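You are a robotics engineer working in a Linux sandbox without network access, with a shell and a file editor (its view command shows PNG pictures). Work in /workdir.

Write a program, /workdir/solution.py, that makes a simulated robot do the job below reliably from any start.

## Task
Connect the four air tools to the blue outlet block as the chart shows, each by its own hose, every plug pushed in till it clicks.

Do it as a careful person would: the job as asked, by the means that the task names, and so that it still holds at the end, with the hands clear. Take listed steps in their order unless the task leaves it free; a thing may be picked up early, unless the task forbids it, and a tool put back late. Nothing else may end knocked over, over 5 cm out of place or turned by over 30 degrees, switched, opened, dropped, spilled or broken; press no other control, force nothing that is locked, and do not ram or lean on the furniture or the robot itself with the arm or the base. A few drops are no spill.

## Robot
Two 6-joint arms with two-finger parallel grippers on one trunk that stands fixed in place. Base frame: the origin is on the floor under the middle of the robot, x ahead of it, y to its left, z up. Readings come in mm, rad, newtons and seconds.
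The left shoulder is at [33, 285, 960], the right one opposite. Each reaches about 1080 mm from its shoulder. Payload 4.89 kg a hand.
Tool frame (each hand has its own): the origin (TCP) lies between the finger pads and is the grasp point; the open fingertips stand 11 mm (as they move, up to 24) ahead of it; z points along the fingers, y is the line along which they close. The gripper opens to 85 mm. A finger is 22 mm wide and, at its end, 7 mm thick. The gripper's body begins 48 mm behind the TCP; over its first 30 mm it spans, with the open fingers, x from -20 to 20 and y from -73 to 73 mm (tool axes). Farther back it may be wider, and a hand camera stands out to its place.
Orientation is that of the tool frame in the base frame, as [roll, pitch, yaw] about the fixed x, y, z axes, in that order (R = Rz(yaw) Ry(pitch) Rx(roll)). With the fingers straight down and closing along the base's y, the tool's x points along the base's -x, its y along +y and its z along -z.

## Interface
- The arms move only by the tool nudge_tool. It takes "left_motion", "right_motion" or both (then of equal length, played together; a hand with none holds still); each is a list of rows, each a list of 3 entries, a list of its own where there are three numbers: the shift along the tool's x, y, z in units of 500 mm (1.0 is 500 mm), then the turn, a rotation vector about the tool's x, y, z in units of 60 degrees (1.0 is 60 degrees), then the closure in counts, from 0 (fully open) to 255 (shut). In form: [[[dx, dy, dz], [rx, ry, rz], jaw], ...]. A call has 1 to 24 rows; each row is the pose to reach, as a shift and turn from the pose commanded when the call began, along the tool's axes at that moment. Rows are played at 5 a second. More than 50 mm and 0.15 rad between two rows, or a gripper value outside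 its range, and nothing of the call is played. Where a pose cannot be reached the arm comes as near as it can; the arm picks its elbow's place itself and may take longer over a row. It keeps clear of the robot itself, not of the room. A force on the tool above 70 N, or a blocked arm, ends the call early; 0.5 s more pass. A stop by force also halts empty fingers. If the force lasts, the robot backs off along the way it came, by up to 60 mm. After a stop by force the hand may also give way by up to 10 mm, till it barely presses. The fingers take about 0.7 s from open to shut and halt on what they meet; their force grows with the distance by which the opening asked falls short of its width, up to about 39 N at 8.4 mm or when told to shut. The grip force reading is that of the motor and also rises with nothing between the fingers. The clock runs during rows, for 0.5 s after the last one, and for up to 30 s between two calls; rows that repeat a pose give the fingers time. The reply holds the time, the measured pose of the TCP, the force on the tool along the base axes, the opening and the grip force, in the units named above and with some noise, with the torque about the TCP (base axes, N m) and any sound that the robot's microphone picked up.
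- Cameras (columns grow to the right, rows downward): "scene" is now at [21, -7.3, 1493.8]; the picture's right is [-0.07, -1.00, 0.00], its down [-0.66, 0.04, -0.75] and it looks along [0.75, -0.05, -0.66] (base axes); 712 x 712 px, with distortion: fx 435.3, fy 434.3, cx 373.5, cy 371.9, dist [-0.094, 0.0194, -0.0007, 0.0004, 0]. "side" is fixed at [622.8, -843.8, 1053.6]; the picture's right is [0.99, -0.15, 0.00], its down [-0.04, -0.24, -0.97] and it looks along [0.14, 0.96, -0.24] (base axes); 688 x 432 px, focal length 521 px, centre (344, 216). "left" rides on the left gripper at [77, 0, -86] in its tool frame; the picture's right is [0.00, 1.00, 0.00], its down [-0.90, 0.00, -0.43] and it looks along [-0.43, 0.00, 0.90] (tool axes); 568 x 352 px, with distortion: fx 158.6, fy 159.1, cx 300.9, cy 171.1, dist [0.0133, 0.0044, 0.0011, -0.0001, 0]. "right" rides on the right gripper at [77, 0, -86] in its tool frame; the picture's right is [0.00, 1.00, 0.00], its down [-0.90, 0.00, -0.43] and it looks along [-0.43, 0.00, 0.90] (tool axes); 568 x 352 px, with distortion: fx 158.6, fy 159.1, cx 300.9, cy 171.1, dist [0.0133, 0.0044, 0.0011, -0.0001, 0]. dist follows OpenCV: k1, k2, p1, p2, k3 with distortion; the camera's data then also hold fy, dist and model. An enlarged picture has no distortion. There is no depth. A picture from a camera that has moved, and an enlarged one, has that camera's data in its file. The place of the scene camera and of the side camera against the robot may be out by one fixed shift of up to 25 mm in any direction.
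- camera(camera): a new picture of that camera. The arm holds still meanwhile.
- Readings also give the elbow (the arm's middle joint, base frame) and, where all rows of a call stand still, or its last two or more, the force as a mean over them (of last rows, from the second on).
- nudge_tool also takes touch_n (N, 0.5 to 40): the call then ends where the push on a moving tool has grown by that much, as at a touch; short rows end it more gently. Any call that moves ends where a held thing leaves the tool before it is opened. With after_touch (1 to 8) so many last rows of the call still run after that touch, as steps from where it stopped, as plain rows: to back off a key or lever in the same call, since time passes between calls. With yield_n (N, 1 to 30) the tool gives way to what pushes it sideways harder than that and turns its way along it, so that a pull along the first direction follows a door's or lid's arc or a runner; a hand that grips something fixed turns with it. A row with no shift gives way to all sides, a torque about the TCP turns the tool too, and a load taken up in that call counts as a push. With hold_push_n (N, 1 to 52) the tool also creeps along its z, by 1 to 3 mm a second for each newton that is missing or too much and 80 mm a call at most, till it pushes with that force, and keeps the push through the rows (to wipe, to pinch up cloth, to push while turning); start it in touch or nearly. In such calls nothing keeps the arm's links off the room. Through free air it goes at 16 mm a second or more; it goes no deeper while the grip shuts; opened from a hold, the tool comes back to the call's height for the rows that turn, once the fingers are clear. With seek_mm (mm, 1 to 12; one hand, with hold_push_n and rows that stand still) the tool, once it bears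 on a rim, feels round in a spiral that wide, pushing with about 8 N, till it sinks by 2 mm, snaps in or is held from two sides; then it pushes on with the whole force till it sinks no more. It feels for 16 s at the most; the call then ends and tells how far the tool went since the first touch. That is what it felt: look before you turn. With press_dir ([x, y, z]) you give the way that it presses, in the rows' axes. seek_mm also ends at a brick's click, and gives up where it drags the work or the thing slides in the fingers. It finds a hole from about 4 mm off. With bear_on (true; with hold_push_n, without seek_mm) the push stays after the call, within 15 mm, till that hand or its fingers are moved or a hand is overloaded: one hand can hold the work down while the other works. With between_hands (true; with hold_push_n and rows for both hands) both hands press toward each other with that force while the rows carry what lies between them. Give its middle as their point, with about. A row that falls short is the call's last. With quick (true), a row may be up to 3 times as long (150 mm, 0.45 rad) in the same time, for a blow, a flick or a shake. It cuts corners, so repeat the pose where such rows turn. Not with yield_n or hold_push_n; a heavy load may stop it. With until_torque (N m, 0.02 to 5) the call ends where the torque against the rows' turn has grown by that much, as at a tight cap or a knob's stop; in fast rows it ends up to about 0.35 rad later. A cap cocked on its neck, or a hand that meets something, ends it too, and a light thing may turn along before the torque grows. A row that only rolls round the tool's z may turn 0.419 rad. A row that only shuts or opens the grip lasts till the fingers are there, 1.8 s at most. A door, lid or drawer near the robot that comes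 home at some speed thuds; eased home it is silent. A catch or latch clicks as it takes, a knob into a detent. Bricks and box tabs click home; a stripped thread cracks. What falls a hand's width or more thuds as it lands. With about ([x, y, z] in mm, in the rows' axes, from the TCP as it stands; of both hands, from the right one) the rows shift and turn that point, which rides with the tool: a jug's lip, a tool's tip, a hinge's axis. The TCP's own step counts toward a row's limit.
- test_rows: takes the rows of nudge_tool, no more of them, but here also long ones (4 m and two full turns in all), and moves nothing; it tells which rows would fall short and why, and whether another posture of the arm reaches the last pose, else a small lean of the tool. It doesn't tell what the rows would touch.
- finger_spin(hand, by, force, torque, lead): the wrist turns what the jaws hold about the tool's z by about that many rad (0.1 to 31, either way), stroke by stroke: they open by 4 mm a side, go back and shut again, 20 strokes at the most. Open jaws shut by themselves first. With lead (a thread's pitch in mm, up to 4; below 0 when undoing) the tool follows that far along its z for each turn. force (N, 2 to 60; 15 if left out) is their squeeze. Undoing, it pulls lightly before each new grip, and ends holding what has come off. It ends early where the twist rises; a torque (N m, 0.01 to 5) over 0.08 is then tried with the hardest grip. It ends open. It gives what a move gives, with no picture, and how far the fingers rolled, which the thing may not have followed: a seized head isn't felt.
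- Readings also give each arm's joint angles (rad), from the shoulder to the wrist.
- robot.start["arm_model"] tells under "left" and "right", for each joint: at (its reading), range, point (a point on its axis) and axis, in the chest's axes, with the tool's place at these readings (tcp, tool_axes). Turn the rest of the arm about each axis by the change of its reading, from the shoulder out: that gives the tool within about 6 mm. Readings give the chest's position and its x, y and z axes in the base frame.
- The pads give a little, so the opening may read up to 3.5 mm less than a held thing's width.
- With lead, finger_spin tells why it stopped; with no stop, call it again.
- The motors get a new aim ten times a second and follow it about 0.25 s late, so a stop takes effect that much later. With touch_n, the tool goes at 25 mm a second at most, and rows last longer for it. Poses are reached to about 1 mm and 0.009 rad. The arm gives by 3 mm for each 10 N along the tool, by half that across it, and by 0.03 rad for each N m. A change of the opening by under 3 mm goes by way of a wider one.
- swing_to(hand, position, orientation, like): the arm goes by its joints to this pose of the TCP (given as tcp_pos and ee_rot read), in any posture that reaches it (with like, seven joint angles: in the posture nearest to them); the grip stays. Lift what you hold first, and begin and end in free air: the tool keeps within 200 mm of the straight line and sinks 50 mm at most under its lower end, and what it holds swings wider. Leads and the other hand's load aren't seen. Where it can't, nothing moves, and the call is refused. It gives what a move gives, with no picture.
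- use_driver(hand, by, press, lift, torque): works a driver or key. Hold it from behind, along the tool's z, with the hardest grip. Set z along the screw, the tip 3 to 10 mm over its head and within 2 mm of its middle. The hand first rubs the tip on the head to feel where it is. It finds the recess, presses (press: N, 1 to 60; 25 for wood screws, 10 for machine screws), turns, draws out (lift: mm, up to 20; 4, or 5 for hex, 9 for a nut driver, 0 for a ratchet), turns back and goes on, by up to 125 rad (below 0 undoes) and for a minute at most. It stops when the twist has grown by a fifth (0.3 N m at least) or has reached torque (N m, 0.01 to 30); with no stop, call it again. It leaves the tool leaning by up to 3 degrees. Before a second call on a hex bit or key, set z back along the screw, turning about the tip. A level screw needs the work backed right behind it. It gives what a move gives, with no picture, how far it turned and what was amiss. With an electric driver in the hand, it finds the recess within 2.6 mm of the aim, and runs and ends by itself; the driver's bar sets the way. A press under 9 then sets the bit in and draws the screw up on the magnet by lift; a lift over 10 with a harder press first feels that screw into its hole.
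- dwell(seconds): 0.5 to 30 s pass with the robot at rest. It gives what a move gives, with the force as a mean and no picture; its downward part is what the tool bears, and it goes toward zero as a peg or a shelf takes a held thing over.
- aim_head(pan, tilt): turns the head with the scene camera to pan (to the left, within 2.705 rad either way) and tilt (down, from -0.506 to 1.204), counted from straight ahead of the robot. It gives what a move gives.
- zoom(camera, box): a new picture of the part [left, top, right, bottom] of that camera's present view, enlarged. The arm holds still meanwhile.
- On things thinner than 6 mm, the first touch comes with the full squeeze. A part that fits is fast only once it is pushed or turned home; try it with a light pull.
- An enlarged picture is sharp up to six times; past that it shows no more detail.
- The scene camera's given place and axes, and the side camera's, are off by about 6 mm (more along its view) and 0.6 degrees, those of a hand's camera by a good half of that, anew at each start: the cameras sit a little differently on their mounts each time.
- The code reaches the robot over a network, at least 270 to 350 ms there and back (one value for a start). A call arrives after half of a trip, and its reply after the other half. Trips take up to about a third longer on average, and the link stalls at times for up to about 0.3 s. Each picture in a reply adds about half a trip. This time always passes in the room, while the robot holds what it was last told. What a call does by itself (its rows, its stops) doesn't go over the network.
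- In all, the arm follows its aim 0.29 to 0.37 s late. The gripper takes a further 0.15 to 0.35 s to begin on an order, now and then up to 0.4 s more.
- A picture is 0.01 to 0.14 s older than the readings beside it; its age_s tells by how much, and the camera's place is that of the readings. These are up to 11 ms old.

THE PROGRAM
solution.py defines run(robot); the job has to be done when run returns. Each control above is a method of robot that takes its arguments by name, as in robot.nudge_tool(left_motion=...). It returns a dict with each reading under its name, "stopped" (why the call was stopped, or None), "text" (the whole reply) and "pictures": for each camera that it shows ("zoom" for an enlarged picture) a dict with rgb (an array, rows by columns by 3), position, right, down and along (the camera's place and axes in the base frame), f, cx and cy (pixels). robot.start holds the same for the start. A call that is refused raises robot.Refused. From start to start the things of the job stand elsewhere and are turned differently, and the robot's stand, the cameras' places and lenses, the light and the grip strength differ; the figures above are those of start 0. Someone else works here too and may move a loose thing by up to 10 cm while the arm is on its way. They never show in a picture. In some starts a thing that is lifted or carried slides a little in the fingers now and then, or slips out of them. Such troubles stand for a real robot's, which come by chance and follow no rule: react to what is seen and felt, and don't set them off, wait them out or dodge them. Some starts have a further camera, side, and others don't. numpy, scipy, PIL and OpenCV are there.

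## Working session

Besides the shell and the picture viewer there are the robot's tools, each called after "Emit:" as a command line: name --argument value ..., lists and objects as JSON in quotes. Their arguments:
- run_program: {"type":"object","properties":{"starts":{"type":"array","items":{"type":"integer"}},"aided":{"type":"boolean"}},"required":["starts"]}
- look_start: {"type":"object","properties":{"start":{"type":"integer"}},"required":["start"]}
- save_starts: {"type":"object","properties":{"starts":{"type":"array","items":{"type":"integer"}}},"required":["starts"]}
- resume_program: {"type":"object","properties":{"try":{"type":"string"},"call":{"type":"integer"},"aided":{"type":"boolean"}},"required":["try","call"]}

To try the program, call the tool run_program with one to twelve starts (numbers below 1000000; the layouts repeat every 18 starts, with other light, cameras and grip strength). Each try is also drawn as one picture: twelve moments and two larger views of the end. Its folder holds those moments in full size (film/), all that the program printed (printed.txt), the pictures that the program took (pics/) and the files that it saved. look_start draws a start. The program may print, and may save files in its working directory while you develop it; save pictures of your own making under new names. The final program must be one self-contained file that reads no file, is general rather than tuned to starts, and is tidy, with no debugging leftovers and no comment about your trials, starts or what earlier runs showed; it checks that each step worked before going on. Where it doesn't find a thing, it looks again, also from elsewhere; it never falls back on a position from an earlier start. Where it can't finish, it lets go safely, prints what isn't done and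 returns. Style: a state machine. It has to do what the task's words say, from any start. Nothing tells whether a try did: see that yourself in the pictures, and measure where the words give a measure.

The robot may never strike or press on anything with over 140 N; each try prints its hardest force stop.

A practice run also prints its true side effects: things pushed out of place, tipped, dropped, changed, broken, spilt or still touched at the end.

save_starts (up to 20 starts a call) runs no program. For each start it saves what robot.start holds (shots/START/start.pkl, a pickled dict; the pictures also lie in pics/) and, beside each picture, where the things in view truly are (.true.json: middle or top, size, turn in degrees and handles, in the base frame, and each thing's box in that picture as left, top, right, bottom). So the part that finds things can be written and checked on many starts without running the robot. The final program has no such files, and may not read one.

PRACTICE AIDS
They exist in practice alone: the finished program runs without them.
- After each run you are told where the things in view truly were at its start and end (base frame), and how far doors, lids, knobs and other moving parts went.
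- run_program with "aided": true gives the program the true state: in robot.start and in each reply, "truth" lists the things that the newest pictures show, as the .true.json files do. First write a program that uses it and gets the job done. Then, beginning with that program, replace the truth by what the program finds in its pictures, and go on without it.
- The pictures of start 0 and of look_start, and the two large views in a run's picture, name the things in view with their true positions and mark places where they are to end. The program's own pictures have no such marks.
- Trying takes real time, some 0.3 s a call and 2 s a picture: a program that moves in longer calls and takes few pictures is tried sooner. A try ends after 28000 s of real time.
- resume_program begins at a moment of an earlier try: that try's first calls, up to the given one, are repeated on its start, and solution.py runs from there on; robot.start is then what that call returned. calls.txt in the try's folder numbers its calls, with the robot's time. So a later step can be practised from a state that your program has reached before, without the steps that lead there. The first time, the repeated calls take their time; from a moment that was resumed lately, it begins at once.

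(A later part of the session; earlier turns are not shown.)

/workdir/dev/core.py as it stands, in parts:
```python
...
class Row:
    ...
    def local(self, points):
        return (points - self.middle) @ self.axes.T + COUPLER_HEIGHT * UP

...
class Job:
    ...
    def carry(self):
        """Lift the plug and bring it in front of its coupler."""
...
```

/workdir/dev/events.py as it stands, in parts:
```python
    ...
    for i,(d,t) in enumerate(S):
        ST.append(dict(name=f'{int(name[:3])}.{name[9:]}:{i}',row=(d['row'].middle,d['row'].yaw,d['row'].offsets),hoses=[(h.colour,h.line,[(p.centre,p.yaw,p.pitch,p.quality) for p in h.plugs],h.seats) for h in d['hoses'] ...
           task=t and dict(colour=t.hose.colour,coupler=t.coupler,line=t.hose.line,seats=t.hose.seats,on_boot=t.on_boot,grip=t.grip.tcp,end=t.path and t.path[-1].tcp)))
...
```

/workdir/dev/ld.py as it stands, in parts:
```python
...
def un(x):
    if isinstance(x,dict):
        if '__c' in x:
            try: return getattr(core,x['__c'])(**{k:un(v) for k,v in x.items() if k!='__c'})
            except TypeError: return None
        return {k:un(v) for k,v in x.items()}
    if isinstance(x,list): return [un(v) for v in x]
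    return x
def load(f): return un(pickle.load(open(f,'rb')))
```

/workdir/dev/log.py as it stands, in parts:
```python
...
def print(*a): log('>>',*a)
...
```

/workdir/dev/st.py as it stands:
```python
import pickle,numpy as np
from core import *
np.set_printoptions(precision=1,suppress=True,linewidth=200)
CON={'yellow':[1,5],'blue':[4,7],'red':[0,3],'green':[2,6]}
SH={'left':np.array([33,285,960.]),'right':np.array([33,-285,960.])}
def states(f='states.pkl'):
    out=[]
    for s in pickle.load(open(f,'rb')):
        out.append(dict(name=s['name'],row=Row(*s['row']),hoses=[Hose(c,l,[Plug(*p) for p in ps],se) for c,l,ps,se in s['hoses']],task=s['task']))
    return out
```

View /workdir/dev/a.png

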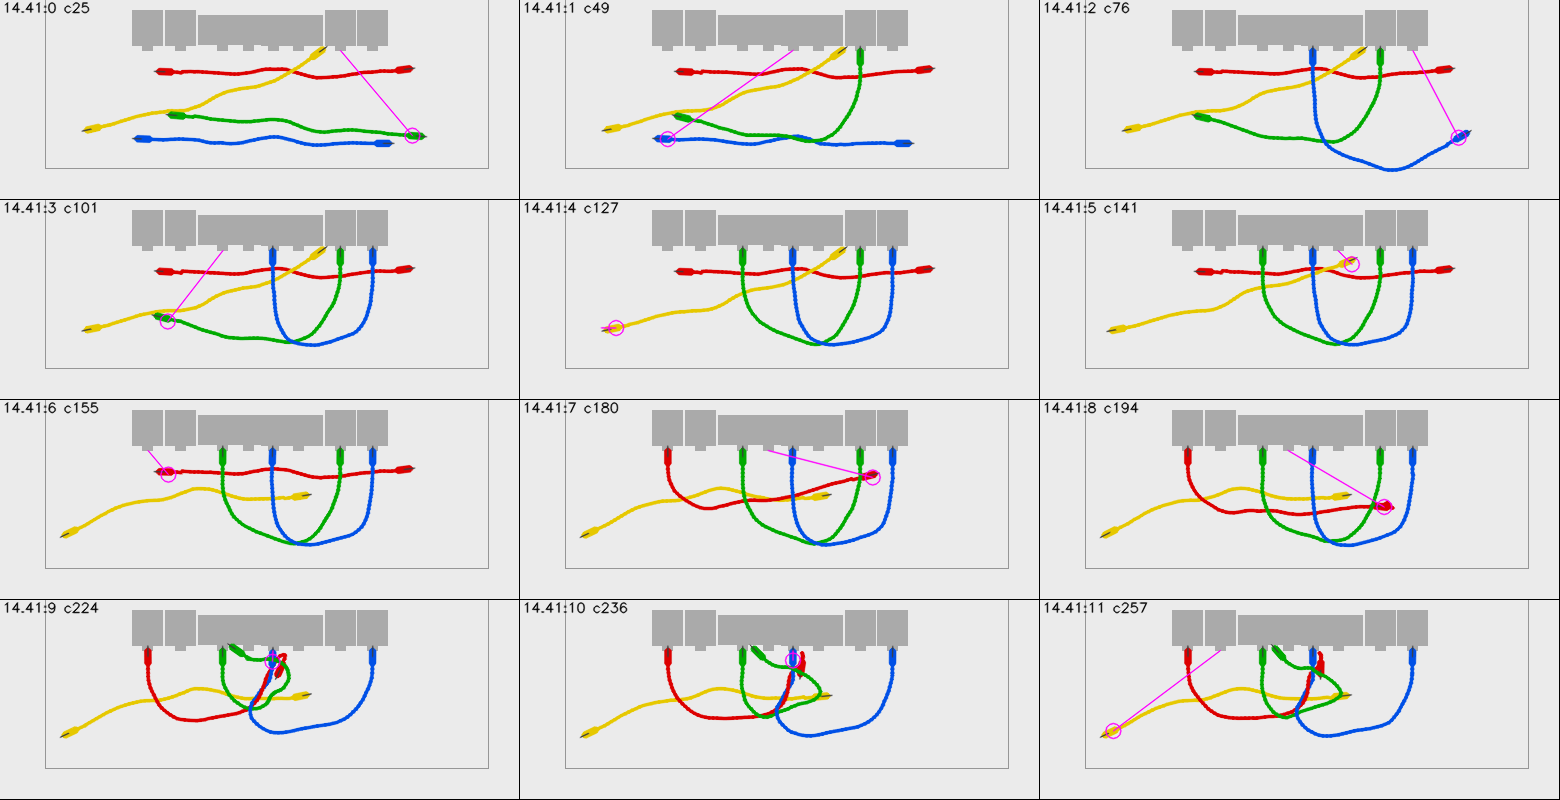

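```bash
cd /workdir/dev; cat ld.py; sed -n 1,60p ../runs/014_start41/log.txt; ls ../runs | sed 's/_.*//' | uniq -c; nproc; free -g
```

```text
import pickle,core,numpy as np,dataclasses
np.set_printoptions(precision=2,suppress=True,linewidth=200)
def un(x):
    if isinstance(x,dict):
        if '__c' in x:
            try: return getattr(core,x['__c'])(**{k:un(v) for k,v in x.items() if k!='__c'})
            except TypeError: return None
        return {k:un(v) for k,v in x.items()}
    if isinstance(x,list): return [un(v) for v in x]
    return x
def load(f): return un(pickle.load(open(f,'rb')))
-- find_row c0 t0
-- read_chart c3 t2
>> Couplers for each hose, counted from the left: {'yellow': [1, 5], 'blue': [4, 7], 'red': [0, 3], 'green': [2, 6]}
-- calibrate c7 t2
Row(middle=array([883. ,  59.3, 784.3]), yaw=np.float64(0.003323144212809905), offsets=array([ 225. ,  160. ,   75. ,   25. ,  -25. ,  -75.1, -160. , -224.9])) {'scene': array([0., 0., 0., 0., 0., 0.]), 'right': array([-0.5, -0.1,  0.5, -0. ,  0. ,  0. ]), 'left': array([-0.8, -2. ,  6.2, -0. ,  0. , -0. ]), 'side': array([0., 0., 0., 0., 0., 0.])}
-- survey c19 t21
    yellow 62  [None, None] [  -5.1 -115.1    7.1] y-54 q0.76 [-156.5  335.6    7. ] y103 q0.71
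    blue 62  [None, None] [-176.9  234.5    7. ] y88 q0.72 [-185.7 -245.3    7. ] y-90 q0.69
    red 62  [None, None] [ -38.1 -287.     7. ] y-82 q0.78 [-42.5 190.8   7. ] y88 q0.73
    green 62  [None, None] [-170.9 -310.7    7. ] y-94 q0.73 [-130.   167.2    7. ] y85 q0.64
-- choose c25 t29
   TASK green 6 right tilt 0 lean 0 firm place [-7.  0. 17.] [-170.4 -303.7   24. ]  
-- approach c25 t29
   fit approach [-0.8 -0.5  0. ] dyaw -0.01 dpitch 0.00 q 0.83
-- take c27 t36
   c28 t40 r 13 {'touch_n': 8.0} [ 713.5 -243.6  764.1] e [0.3 0.5 2.3] F [-1.   0.1  5. ] gap 20.4   
   c29 t42 r 2  [ 713.7 -243.9  764.1] e [ 0.5  0.2 -1.5] F [0.3 2.3 2.2] gap 20.4   
   c30 t44 r 3  [ 713.1 -244.4  764.3] e [-0.1 -0.3 -1.3] F [-0.7  0.9  3.1] gap 15.8   
   place [-6.8  0.  16.3] grip 21.9
-- carry c30 t44
   c31 t49 r 22  [ 842.1 -102.7  798.2] e [ 1.3 -1.8 -2.7] F [-0.  -0.2 -0.5] gap 15.8   
-- line_up c31 t49
   fit line_up [-0.8 -0.5  0. ] dyaw 0.00 dpitch 0.00 q 0.64
   c33 t51 r 3  [ 849.7 -100.1  801.2] e [-0.5  0.5  0.3] F [-0.5  0.4 -0.7] gap 15.8   
   place [-6.4 -0.2 16.2] grip 21.6
-- push c33 t51
   c34 t53 r 4  [ 855.4 -100.   801. ] e [-0.2  0.7  0.4] F [-3.3 -0.7  0.8] gap 15.8   
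   c35 t55 r 3  [ 856.1 -100.   801.1] e [-1.7  1.1  0.3] F [-5.2 -0.6  0.3] gap 15.8   
   c36 t56 r 3  [ 857.7 -100.3  801.4] e [-2.3  1.2  0.5] F [-8.1  0.3  1.3] gap 15.8   
   c37 t58 r 3  [ 858.7 -100.2  801.5] e [-3.5  1.3  0.5] F [-12.8  -0.1   2.2] gap 15.8   
   c38 t60 r 3  [ 859.5 -100.4  801.5] e [-4.9  1.3  0.3] F [-16.2  -0.2   1.5] gap 15.8   
   c39 t61 r 3  [ 862.8 -100.1  801.6] e [-3.8  1.7  0.2] F [-12.2  -1.4   0.6] gap 15.8  snap 
   c40 t63 r 3  [ 863.4 -100.2  801.6] e [-5.4  2.1  0.4] F [-17.5  -0.7   2.5] gap 15.8   
-- try_pull c40 t63
   c41 t65 r 5  [ 863.2 -100.3  801.4] e [-1.2  2.   0.2] F [-3.4  1.9  0.6] gap 15.8   
   c42 t67 r 4  [ 863.  -100.3  801.3] e [0.8 2.  0.1] F [ 4.3  2.7 -2.4] gap 15.8   
>> The green hose has clicked into coupler 6.
-- withdraw c42 t67
   c43 t70 r 9  [ 863.  -102.4  865.9] e [ 0.8 -0.1  0.6] F [ 0.1  0.2 -0.6] gap 23.3   
-- survey c43 t70
    yellow 62  [None, None] [  -5.4 -115.2    7.1] y-55 q0.77 [-156.4  335.4    7. ] y102 q0.71
    blue 62  [None, None] [-176.9  234.4    7. ] y87 q0.71 [-185.8 -245.1    7. ] y-90 q0.69
    red 62  [None, None] [ -38.3 -286.9    7. ] y-82 q0.77 [-42.6 190.5   7. ] y88 q0.74
    green 62  [6, None] [ -13.2 -159.5   44. ] y0 q0.77 [-134.1  195.5    7. ] y76 q0.72
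-- choose c49 t76
   TASK blue 4 left tilt 6 lean 0 firm place [-6.8  0.  18.9] [-177.4  225.6   25.1]  
-- approach c49 t76
   fit approach [-1.3  0.5  0. ] dyaw 0.03 dpitch -0.00 q 0.81
-- take c51 t83
   c52 t88 l 13 {'touch_n': 8.0} [704.  281.  765.1] e [-0.6 -2.2  2.2] F [ 0.1 -0.3  0.1] gap 20.9 stopped in row 13 (left hand): the force on the tool changed  
   c53 t89 l 2  [704.9 282.8 765. ] e [ 0.3 -0.1 -0.4] F [ 0.1 -0.4 -0.3] gap 20.9   
   c54 t91 l 3  [704.9 282.8 765.1] e [ 0.3 -0.1 -0.3] F [-0.2  0.1  0.3] gap 15.8   
   place [-7.1  0.  17.9] grip 25.4
-- carry c54 t91
   c55 t97 l 23  [839.3  35.7 801.9] e [1.2 1.6 0.2] F [ 0.2  0.  -0.3] gap 15.8   
-- line_up c55 t97
   fit line_up [-1.6 -0.8 -0. ] dyaw 0.00 dpitch 0.00 q 0.59
   c57 t99 l 3  [848.8  34.  801.9] e [ 0.9 -0.5  0.2] F [ 0.1 -0.3  0.1] gap 15.8   
   place [-6.3 -0.4 17.8] grip 24.9
-- push c57 t99
      1 002
      1 003
      1 004
      1 005
      1 006
      3 007
      1 008
      2 009
      1 010
      4 011
      6 012
     12 013
     12 014
2
               total        used        free      shared  buff/cache   available
Mem:               3           0           3           0           0           3
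Swap:              0           0           0
```

```bash
cd /workdir/dev; cat > ev2.py <<'E'
"""builds states2.pkl: all surveys of runs 012+ with their task, and the force at the end of the carry"""
from ld import *
from core import *
import glob,pickle,re,sys,os
def raw(f): return pickle.load(open(f,'rb'))
ST=pickle.load(open('states2.pkl','rb')) if os.path.exists('states2.pkl') else []
have={s['name'].split(':')[0] for s in ST}
for f in sorted(glob.glob('../runs/0*_start*/d.pkl')):
    name=f.split('/')[2]; n=f'{int(name[:3])}.{name[9:]}'
    if int(name[:3])<12 or n in have: continue
    D=raw(f); S=[]
    for d in D:
        if d['kind']=='survey': d.pop('views'); S.append([un(d),None])
        if d['kind']=='task': S[-1][1]=d['task']
    parts=open(f.replace('d.pkl','log.txt')).read().split('-- survey')[1:]
    for i,((d,t),txt) in enumerate(zip(S,parts)):
        m=re.search(r'-- carry.*?\n((?:   c.*\n)+)',txt); F=None
        if m: F=np.array(re.findall(r'F \[(.*?)\]',m.group(1))[-1].split(),float)
        ST.append(dict(name=f'{n}:{i}',row=(d['row'].middle,d['row'].yaw,d['row'].offsets),hoses=[(h.colour,h.line,[(p.centre,p.yaw,p.pitch,p.quality) for p in h.plugs],h.seats) for h in d['hoses']],
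           task=t and dict(colour=t['hose']['colour'],coupler=t['coupler'],line=t['hose']['line'],seats=t['hose']['seats'],grip=t['grip']['tcp'],end=t['path'] and t['path'][-1]['tcp'],F=F,says=re.findall(r'>> (.*)',txt),txt=txt)))
pickle.dump(ST,open('states2.pkl','wb')); print(len(ST))
E
OMP_NUM_THREADS=1 python ev2.py
cat > t20.py <<'E'
from st import *
S=states('states2.pkl')
def crossings(a,b):
    p,r=a[:-1,None,:2],np.diff(a,axis=0)[:,None,:2]; q,s=b[None,:-1,:2],np.diff(b,axis=0)[None,:,:2]
    cr=lambda u,v:u[...,0]*v[...,1]-u[...,1]*v[...,0]
    den=cr(r,s)+1e-9; t=cr(q-p,s)/den; u=cr(q-p,r)/den
    return [(i,j,b[j,2]+u[i,j]*(b[j+1,2]-b[j,2])-a[i,2]-t[i,j]*(a[i+1,2]-a[i,2])) for i,j in zip(*np.nonzero((t>=0)&(t<1)&(u>=0)&(u<1)))]
R=[]
for s,n in zip(S[:-1],S[1:]):
    t=s['task']
    if not t or t['F'] is None or n['name'].endswith(':0'): continue
    row=s['row']; line=t['line']; goal=row.offsets[t['coupler']]; left=row.local(line[0])[1]; far=row.local(line[-1])[1]
    hook=0; cs=[]; mv=[]
    for o in s['hoses']:
        if o.colour==t['colour']: continue
        for k in o.seats:
            if k is not None:
                leg=row.offsets[k]
                if (left-leg)*(goal-leg)<0 and (left-leg)*(far-leg)<0: hook=max(hook,abs(goal-leg))
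        c=crossings(line,o.line); ns=sum(k is not None for k in o.seats)
        if c: cs.append('%s%d['%(o.colour[0],ns)+' '.join('%d:%+.0f'%(i,dz) for i,j,dz in c)+']')
        o2=next((h for h in n['hoses'] if h.colour==o.colour),None)
        if o2 is not None:
            d=cKDTree(o.line[:,:2]).query(o2.line[:,:2])[0].max()
            e=min(max(math.dist(o.line[0],o2.line[0]),math.dist(o.line[-1],o2.line[-1])),max(math.dist(o.line[0],o2.line[-1]),math.dist(o.line[-1],o2.line[0])))
            if max(d,e)>25: mv.append('%s%.0f/%.0f'%(o.colour[0],d,e))
    R.append((hook,s['name'],t['colour'][0]+str(t['coupler']),'T' if t['seats'][1] is not None else '-','%.0f>%.0f'%(left,goal),'F%.1f'%np.linalg.norm(t['F']),' '.join(cs),'MOVED '+' '.join(mv) if mv else '',[x for x in t['says'] if 'clicked' not in x and 'connected' not in x] or ''))
print(len(R))
for r in sorted(R,key=lambda r:-r[0]):
    if r[0]>0 or r[7] or float(r[5][1:])>2.5: print('%.0f'%r[0],*r[1:])
E
OMP_NUM_THREADS=1 python t20.py
```

```text
Traceback (most recent call last):
  File "/workdir/dev/ev2.py", line 20, in <module>
    task=t and dict(colour=t['hose']['colour'],coupler=t['coupler'],line=t['hose']['line'],seats=t['hose']['seats'],grip=t['grip']['tcp'],end=t['path'] and t['path'][-1]['tcp'],F=F,says=re.findall(r'>> (.*)',txt),txt=txt)))
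                                                                                                                         ~^^^^^^^^
KeyError: 'grip'
Traceback (most recent call last):
  File "/workdir/dev/t20.py", line 2, in <module>
    S=states('states2.pkl')
  File "/workdir/dev/st.py", line 8, in states
    for s in pickle.load(open(f,'rb')):
                         ~~~~^^^^^^^^
FileNotFoundError: [Errno 2] No such file or directory: 'states2.pkl'
```

```bash
cd /workdir/dev; sed -i "s/grip=t\['grip'\]\['tcp'\],end=t\['path'\] and/grip=t.get('grip',{}).get('tcp'),end=t.get('path') and/" ev2.py; OMP_NUM_THREADS=1 python ev2.py && OMP_NUM_THREADS=1 python t20.py
```

```text
504
238
321 12.25:19 y1 T -194>160 F1.1 b2[3:+7 5:+1 13:-8 39:+12] r2[64:-5 65:+0] g2[51:-14] MOVED b59/1 r55/1 g56/0 ['The yellow hose: the plug has shifted in the fingers.']
300 14.44:17 b7 T 123>-225 F0.6 y2[9:-5 31:-7] r2[15:-23 33:-9 48:+6] g2[41:-5]  ["The blue hose: the plug didn't snap in."]
185 14.48:6 r3 - -202>25 F0.6 y2[13:+6 48:+41] b2[12:+14 25:+37] g2[12:+13 37:+39]  
185 14.41:8 r3 T -161>25 F9.1 y0[52:-20] b2[23:+23] g2[9:+29 35:+18] MOVED b48/3 g117/211 ["The red hose: the plug didn't snap in."]
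185 14.58:5 b4 - 281>-25 F0.4 y2[15:+20 25:+5] g2[30:+11 49:+2]  
151 14.46:5 g2 - 329>75 F0.3 y1[49:+20] b1[52:+5] r2[13:+32 38:+19] MOVED b32/34 r35/0 
151 14.43:14 y5 T -231>-75 F0.4 b2[17:+7 30:+10] r2[33:-3] g2[13:+12 32:+8]  
150 14.36:2 y5 - -275>-75 F0.7 b2[6:+38 32:+40] MOVED b69/1 
150 14.48:4 y5 - -303>-75 F0.5 b2[9:+40 35:+38] r0[30:-7] g2[18:+39 48:+28] MOVED b77/1 r63/58 g29/0 
150 14.39:3 y5 - -343>-75 F0.4 b2[15:+40 41:+36] r1[38:+8] g0[37:-3] MOVED b68/1 r41/51 
149 14.51:3 y5 - -323>-75 F0.6 b2[12:+38 37:+40] r0[53:-3] g1[50:+37] MOVED b83/1 
100 14.46:11 b4 T 152>-25 F0.5 y2[6:+4 18:+7] r2[13:-4] g2[25:-5 34:+7]  
100 12.25:13 r3 T -150>25 F0.5 y1[7:+24] b1[17:+18] g1[27:+17] MOVED y60/32 b33/22 
100 12.26:1 b4 - 342>-25 F0.4 r0[56:-5] g1[34:+36]  
100 14.51:1 b4 - 97>-25 F0.4 g1[22:+3]  
100 12.26:8 r3 T -183>25 F1.1 y2[21:+6 43:-5] b2[4:+1 19:+18] g1[30:-5] MOVED y71/1 b55/0 g46/198 
100 14.39:9 r3 T -128>25 F0.2 y2[9:-1 17:+2] b2[9:+7 18:+15]  
100 14.58:2 r3 - -172>25 F0.7 y1[12:+37] g1[32:+41] MOVED y44/44 
100 14.44:5 r3 - -254>25 F0.4 y2[22:+40] b1[5:+6 29:+41] g1[41:+41] MOVED b81/194 
100 14.51:13 r3 T -122>25 F1.0 y2[4:+34 19:+4] b2[18:+15] g2[22:+13] MOVED y61/1 b33/0 g25/0 
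99 13.32:15 b4 - 106>-25 F0.4 g2[16:+5 33:+18]  
85 14.52:8 y5 T -185>-75 F0.2 b2[19:+19] r2[34:-6] g2[6:+19 24:+3]  
85 14.38:5 g2 T 194>75 F0.4 b1[37:-4] MOVED b57/5 
85 12.21:7 g2 T 213>75 F0.4 y2[7:+31 33:+11] b2[33:+14] r2[23:+23] MOVED y48/1 
85 14.43:4 g2 - 271>75 F1.1 y1[19:+25 36:+6] b2[38:+18] r0[12:-3]  ['The green hose: the plug slipped out.']
85 14.43:5 g2 - 226>75 F0.5 y1[18:+19 29:+4] b2[34:+14 57:+10] r0[8:-4]  
85 13.35:12 g2 - 204>75 F0.4 y2[10:+17 33:+16] b1[33:+20] r1[6:+3 21:+22] MOVED r18/31 
65 14.46:7 y1 T 268>161 F0.6 b1[34:-6] g1[35:-2]  
65 14.43:6 g6 T -263>-161 F0.4 y1[45:-19] b2[8:+9 19:+1] r0[55:-39]  
65 14.41:11 y1 - 381>160 F0.3 b2[50:+22] r1[24:+21 51:+26] g1[40:+31 59:+16]  
65 14.52:7 y1 - 318>160 F0.7 b2[43:+27] r2[12:+23 36:+19] g2[32:+23 59:+18]  
65 14.48:3 g6 T -317>-160 F0.7 y0[52:-27] b2[17:+4 34:+12] r0[59:-41]  
65 14.39:6 g6 T -284>-160 F0.7 y1[16:+3 27:+39 28:+6 38:+5 48:-19] b2[12:+27 34:+28] r1[37:-7 50:-25]  
65 14.51:6 g6 T -277>-160 F0.4 y1[57:-31] b2[29:-3 35:+9] r1[51:-35]  
50 12.24:1 r3 - -153>25 F0.5 b1[16:+31] MOVED b69/86 
50 13.30:6 b4 - 116>-25 F0.1 g0[28:-5]  
50 13.25:8 b4 - 113>-25 F0.5 g0[28:-3]  
50 13.27:5 r3 - -116>25 F0.4 b1[10:+25] g0[14:+3] MOVED b81/116 g36/11 
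50 14.43:12 r3 T -92>25 F0.3 y1[17:+2] b2[10:+25] g2[19:+15] MOVED b45/0 
50 14.38:3 b4 - 345>-25 F0.5 y1[16:+3] r1[26:+7 37:+17] g1[58:+12] MOVED y71/42 g27/18 
50 14.52:3 b4 - 284>-25 F0.4   
50 12.21:1 b4 - 159>-25 F0.7   
50 12.23:8 r3 T -189>25 F0.4 y1[15:+3 45:+10] b1[21:+28] g1[32:+25] MOVED y43/87 ['The red hose: the plug slipped out.']
50 13.31:7 b4 - 117>-25 F0.4   
50 13.33:13 r3 - -115>25 F0.6 y0[4:-4 29:-7 41:+3 42:+1] b1[9:+10] g0[11:-5 32:-8] MOVED b58/83 
50 13.23:5 b4 - 117>-25 F0.9 g0[27:-2]  ['The blue hose: the plug slipped out.']
50 13.23:6 b4 - 117>-25 F0.4 g0[27:-4]  
50 13.26:6 b4 - 109>-25 F0.6 y0[11:+14] r1[5:-0 12:+36] MOVED y40/57 r66/150 ["The blue hose: the plug didn't snap in."]
50 13.35:6 b4 - 115>-25 F0.3   
50 12.22:4 r3 T -169>25 F0.5 y1[34:+18] b1[21:+19] g1[31:+24]  ["The red hose: the plug didn't go in."]
50 12.22:5 r3 T -77>25 F0.4 y1[16:+7] b1[16:+5] g1[17:+11]  
50 13.29:3 b4 - 125>-25 F0.2 r1[8:+15] MOVED r98/163 
49 14.37:2 r3 - -112>25 F0.9 b2[10:+41] MOVED b43/1 
0 12.21:3 g6 - -276>-160 F0.5 y1[25:+38] b1[32:+41] r1[38:+41 57:+4] MOVED r26/3 
0 12.22:0 b4 - 281>-25 F0.4 y0[15:+4] g0[20:+4] MOVED y80/19 g77/11 
0 12.22:1 g2 - 206>75 F0.4 y0[17:+4] b1[22:-3] MOVED y44/7 
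0 12.22:6 y5 T -236>-75 F0.6 b1[34:-1] r2[34:-7] g1[17:-1 34:+7] MOVED g26/22 ["The yellow hose: the plug didn't snap in."]
0 12.23:7 r0 - 190>226 F0.3 y1[6:+27 39:+3] b1[28:+33] g1[18:+20] MOVED y37/51 
0 12.25:10 b7 T -386>-225 F0.6 y1[24:-4 36:+3 41:-10] r1[45:-20] MOVED y33/20 ['The blue hose: the plug slipped out.']
0 12.25:12 b7 T -345>-225 F0.5 y1[23:-1 36:+5 43:-12] r1[46:-24] MOVED y32/8 g84/85 ['The blue hose: the plug has shifted in the fingers.']
0 12.26:6 r0 - 31>225 F0.4 y2[13:+14] b1[9:+27 46:+3] MOVED b45/22 
0 13.23:11 y1 T 330>160 F0.3 b1[48:+5] r1[27:-6 35:+3] g1[38:+11] MOVED r21/29 
0 13.23:13 r0 T 359>226 F0.2 y2[30:+13 34:+7 43:-6] g2[43:+7] MOVED y30/0 
0 13.25:9 y5 - -381>-75 F0.5 b1[43:+18] r1[53:+20] MOVED g27/6 
0 13.27:10 g2 - 124>75 F0.4 b1[12:+5] r1[9:-5] MOVED y36/36 
0 13.27:11 y1 T 275>160 F0.5 b1[34:+22] r1[27:+2] g1[37:+13] MOVED r26/18 
0 13.28:19 b4 - 72>-25 F0.4 y1[15:+15] r0[4:+6] g0[23:-3 37:+6 44:+5] MOVED r83/50 
0 13.30:9 y1 T 328>160 F0.2 b1[48:+10] r1[11:-3 34:+9] g1[39:+9] MOVED r53/43 
0 13.31:10 g2 - 149>75 F0.3 b1[26:+14] MOVED r24/29 
0 13.32:14 y1 T 305>160 F0.5 r1[11:+2 28:+17] g2[31:+20] MOVED b79/79 
0 13.33:15 g2 - 175>75 F0.2 y1[4:+8 16:-3] b1[22:+17 54:-3] r1[7:+8 20:+9] MOVED y43/47 r22/33 ['The green hose: the plug has shifted in the fingers.']
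0 13.33:16 g2 - 164>75 F0.4 y1[4:-5 10:+6 27:-7] b1[24:+7 56:-3] r1[23:-5] MOVED y57/11 ['The green hose: the plug has shifted in the fingers.']
0 13.33:17 g2 - 175>75 F0.3 y1[5:+6 24:-6] b1[24:+5 55:-5] MOVED y83/38 
0 13.33:18 g6 T -294>-160 F0.7 y1[34:-8 43:+7 48:-8] b1[7:-5 36:+5] r1[38:-7] MOVED b20/30 
0 13.33:20 y1 T 242>160 F0.5 b1[33:+10] r1[2:-7 28:-7] g2[21:+6 25:-5 33:+4] MOVED g38/0 ['The yellow hose: the plug has shifted in the fingers.']
0 13.35:11 y1 T 333>160 F0.3 b1[48:+6] r1[6:+7 34:+6] g0[44:-17] MOVED g51/51 
0 14.36:13 y1 T 105>160 F0.6 b2[15:+34 36:+3 41:-30] r2[9:+33] g1[3:+30 34:-4 42:-37] MOVED g45/40 
0 14.39:7 y1 T 100>160 F0.4 b2[15:+31 38:+2 43:-24] r1[11:+5 49:-37] g2[4:+11 15:+9 24:-3 37:-2 55:-38] MOVED r63/69 g59/0 
0 14.41:19 g6 T 36>-160 F0.9 b2[11:-11 27:+12] r1[13:-7 16:+14 29:-6] MOVED r17/27 
0 14.44:3 g2 - 267>75 F0.4 b1[36:+8 54:+3] MOVED b26/1 
0 14.44:8 r0 T 294>225 F0.4 y2[25:+11 36:+5 43:-8] b1[41:+8 44:+41 46:-4] g2[39:+6] MOVED b51/200 
0 14.46:9 g6 T -203>-160 F0.4 y2[28:+8] b1[10:+6] r2[29:+10 34:+5 40:-6] MOVED b126/126 r25/0 
0 14.51:2 b7 T -372>-224 F0.5 y0[56:-40] r0[58:-40] g1[31:+4 38:-8] MOVED g30/20 
0 14.58:1 y5 - -277>-75 F0.5 b0[55:-4] g1[24:-3 42:+19] MOVED g38/5 
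0 14.58:7 r0 T 333>225 F0.2 y2[26:+23 38:+4 43:-4] g2[43:+5] MOVED y36/0 
```

```bash
cd /workdir/dev; OMP_NUM_THREADS=1 python top.py 14.58:5:8 14.48:6:9 14.43:14:15 14.46:5:6
```

```text
(no output)
```

View /workdir/dev/a.png

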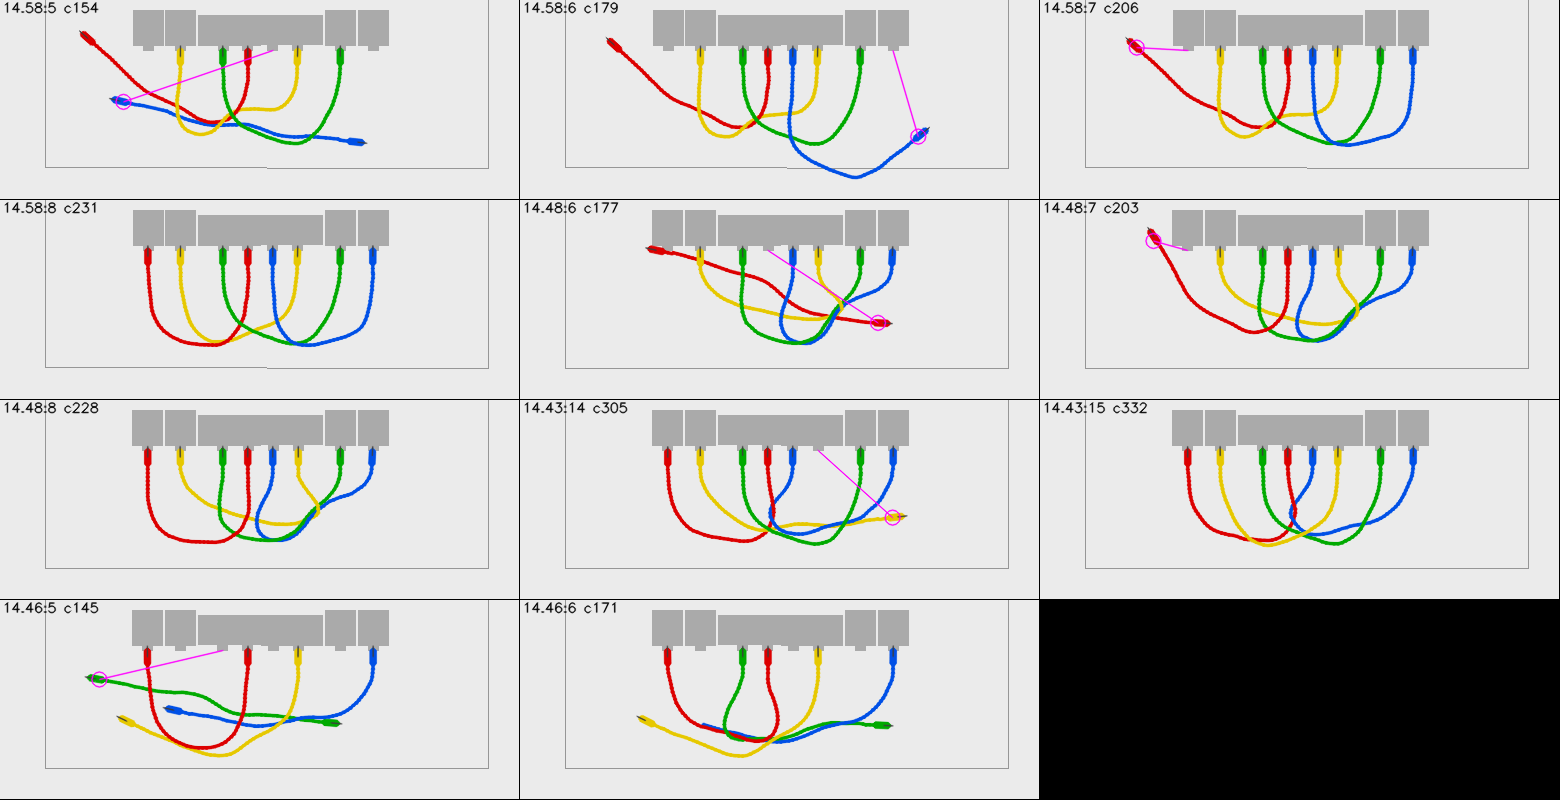

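```bash
cd /workdir/dev; cat > t21.py <<'E'
from st import *
S=states('states2.pkl')
for p,s in zip(S[:-1],S[1:]):
    t=s['task']
    if t and 'INMOUTH' in t['txt'] and s['name'].startswith('14'):
        print('=====',p['name'])
        L=p['task']['txt'].split('\n')
        c=t['colour']
        print('\n'.join(l[:150] for l in L if l.strip().startswith(c) or 'TASK' in l or '>>' in l))
        if 'lay_down' in p['task']['txt']: print('\n'.join(l[:150] for l in p['task']['txt'].split('-- lay_down')[1].split('\n') if l.startswith('   c')))
        L=t['txt'].split('\n')
        print('\n'.join(l[:150] for l in L if l.strip().startswith(c) or 'TASK' in l or '>>' in l or 'snap' in l or 'pop' in l))
E
OMP_NUM_THREADS=1 python t21.py
```

```text
===== 14.36:7
    blue 62  [4, 7] [-12.8 -24.2  43.9] y-0 q0.61 [ -12.2 -223.3   43.7] y-3 q0.69
   TASK green 6 right tilt 0 lean 0 hose place [ 0.  0. 21.] [-162.4  -51.    24. ]  DRAW to [-177.2   -6.    24. ]
   c190 t349 r 5  [707.4 -46.7 782.3] e [2.5 0.3 0.2] F [ 7.2 -3.4  0.5] gap 4.5   
   c191 t351 r 4 {'touch_n': 6.0} [710.3 -47.4 767. ] e [ 5.4 -0.4  2.9] F [ 3.9 -1.1 -0.5] gap 4.5 stopped in row 4 (right hand): the force on the to
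   c192 t355 r 10  [709.4 -47.4 860.9] e [-0.6 -0.1 -4.2] F [ 7.3 -2.6 -3.5] gap 15.1   
    blue 62  [4, 7] [-14.3 -23.6  44.9] y-2 q0.60 [ -12.1 -223.2   43.5] y-3 q0.68
   TASK blue 4 right tilt 0 lean 0 firm place [-7.  0. 17.] [-21.3 -23.6  61.9] INMOUTH 
>> The blue hose has clicked into coupler 4.
===== 14.41:8
    blue 62  [4, 7] [-12.5 -23.9  44.3] y-1 q0.62 [ -13.  -224.4   44.3] y-1 q0.75
   TASK red 3 left tilt 0 lean 0 firm place [-7.  0. 17.] [-113.  -167.6   24. ]  
>> The red hose: the plug didn't snap in.
    blue 61  [4, 7] [-15.5 -24.   43.7] y-3 q0.56 [ -12.8 -224.1   44.4] y-1 q0.76
   TASK blue 4 left tilt 0 lean 0 firm place [-7.  0. 17.] [-22.5 -24.   60.7] INMOUTH 
>> The blue hose: the fingers didn't close on it alone.
===== 14.41:9
    blue 61  [4, 7] [-15.5 -24.   43.7] y-3 q0.56 [ -12.8 -224.1   44.4] y-1 q0.76
   TASK blue 4 left tilt 0 lean 0 firm place [-7.  0. 17.] [-22.5 -24.   60.7] INMOUTH 
>> The blue hose: the fingers didn't close on it alone.
    blue 62  [4, 7] [-13.1 -24.9  42.5] y0 q0.53 [ -13.2 -224.1   44.2] y-1 q0.76
   TASK blue 4 left tilt 0 lean 0 firm place [-7.  0. 17.] [-20.1 -24.9  59.5] INMOUTH 
>> The blue hose has clicked into coupler 4.
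===== 14.41:15
    red 50 NOTWHOLE [0, None] [-12.3 225.1  43.6] y1 q0.74 [-48.  -18.9  29.2] y-8 q0.30
   TASK red 3 left tilt 0 lean 0 hose place [ 0.  0. 21.] [-114.6  180.8   35.6]  DRAW to [-99.3 270.8  35.6]
   c336 t650 l 8  [783.7 328.7 791.6] e [ 0.9 -1.  -2.4] F [-0.8 -1.3 -0.6] gap 3.9   
   c337 t652 l 4 {'touch_n': 6.0} [783.1 329.7 774.3] e [ 0.3 -0.  -1.7] F [-0.1 -2.   0.7] gap 3.9   
   c338 t656 l 10  [782.4 325.9 859.3] e [-0.4 -3.8 -6. ] F [ 7.1 -6.3 -8.9] gap 15.9   
    red 66  [0, None] [-15.2 226.3  44.5] y-2 q0.76 [-60.4  -6.9  24.9] y-41 q0.48
   TASK red 0 left tilt 0 lean 0 firm place [-7.  0. 17.] [-22.2 226.3  61.5] INMOUTH 
>> The red hose has clicked into coupler 0.
===== 14.41:17
    green 59  [2, None] [-14.   76.3  44.9] y-1 q0.79 [-8.3 40.1  7. ] y29 q0.65
   TASK green 6 left tilt 0 lean 0 hose place [ 0.  0. 21.] [-117.6   57.5   24. ]  DRAW to [-147.4  102.6   24. ]
   c373 t722 l 6  [736.7 160.9 781.5] e [ 1.5 -0.5 -0.8] F [ 3.5 -2.   0. ] gap 4.4   
   c374 t724 l 4 {'touch_n': 6.0} [736.7 161.2 769.5] e [ 1.5 -0.2  5.2] F [ 2.3 -2.2  1.2] gap 4.4 stopped in row 4 (left hand): the force on the too
   c375 t728 l 10  [737.3 161.1 864.4] e [ 0.5 -0.1 -0.9] F [ 5.1 -2.9 -3.6] gap 15.6   
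    green 58  [2, None] [-15.3  76.4  44.7] y-2 q0.80 [-12.8  36.4   7.5] y19 q0.71
   TASK green 2 left tilt 0 lean 0 firm place [-7.  0. 17.] [-22.3  76.4  61.7] INMOUTH 
>> The green hose has clicked into coupler 2.
===== 14.44:15
    blue 60 NOTWHOLE [4, None] [-12.9 -24.5  44. ] y-1 q0.63 [-456.4  109.9    3. ] y160 q0.00
   TASK blue 7 left tilt 0 lean 0 hose place [ 0.  0. 21.] [-224.5   23.7   26. ]  DRAW to [-59.3 128.4  26. ]
   c308 t568 l 15  [723.1 188.3 784.3] e [-0.3  0.8 -0.3] F [-0.5  0.2 -0.6] gap 3.6   
   c309 t570 l 4 {'touch_n': 6.0} [723.4 188.3 766.4] e [ 0.   0.8 -0.2] F [-0.6 -1.3  1.1] gap 3.6   
   c310 t574 l 10  [722.5 188.4 862.9] e [-0.9  0.9 -2.7] F [ 0.8  0.  -0.4] gap 14.0   
    blue 61  [4, None] [-14.7 -23.4  44.6] y-3 q0.62 [-45.  122.5  10.4] y-31 q0.63
   TASK blue 4 left tilt 0 lean 0 firm place [-7.  0. 17.] [-21.7 -23.4  61.6] INMOUTH 
>> The blue hose has clicked into coupler 4.
===== 14.44:17
    blue 62  [4, None] [-12.7 -24.7  44.2] y-0 q0.62 [-44.8 122.8  10.9] y-31 q0.63
   TASK blue 7 right tilt 0 lean 15 firm place [-7.   0.  20.5] [-53.6 121.9  26.8]  
>> The blue hose: the plug didn't snap in.
    blue 61  [4, 7] [-12.8 -24.7  44.4] y-0 q0.63 [ -17.7 -223.1   45. ] y-3 q0.72
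   TASK blue 7 right tilt 0 lean 0 firm place [-7.  0. 17.] [ -24.7 -223.1   62. ] INMOUTH 
   c374 t687 r 3  [ 762.8 -165.2  801.3] e [-4.5  1.5 -0.1] F [-12.3   1.3   4. ] gap 13.7  snap 
>> The blue hose has clicked into coupler 7.
```

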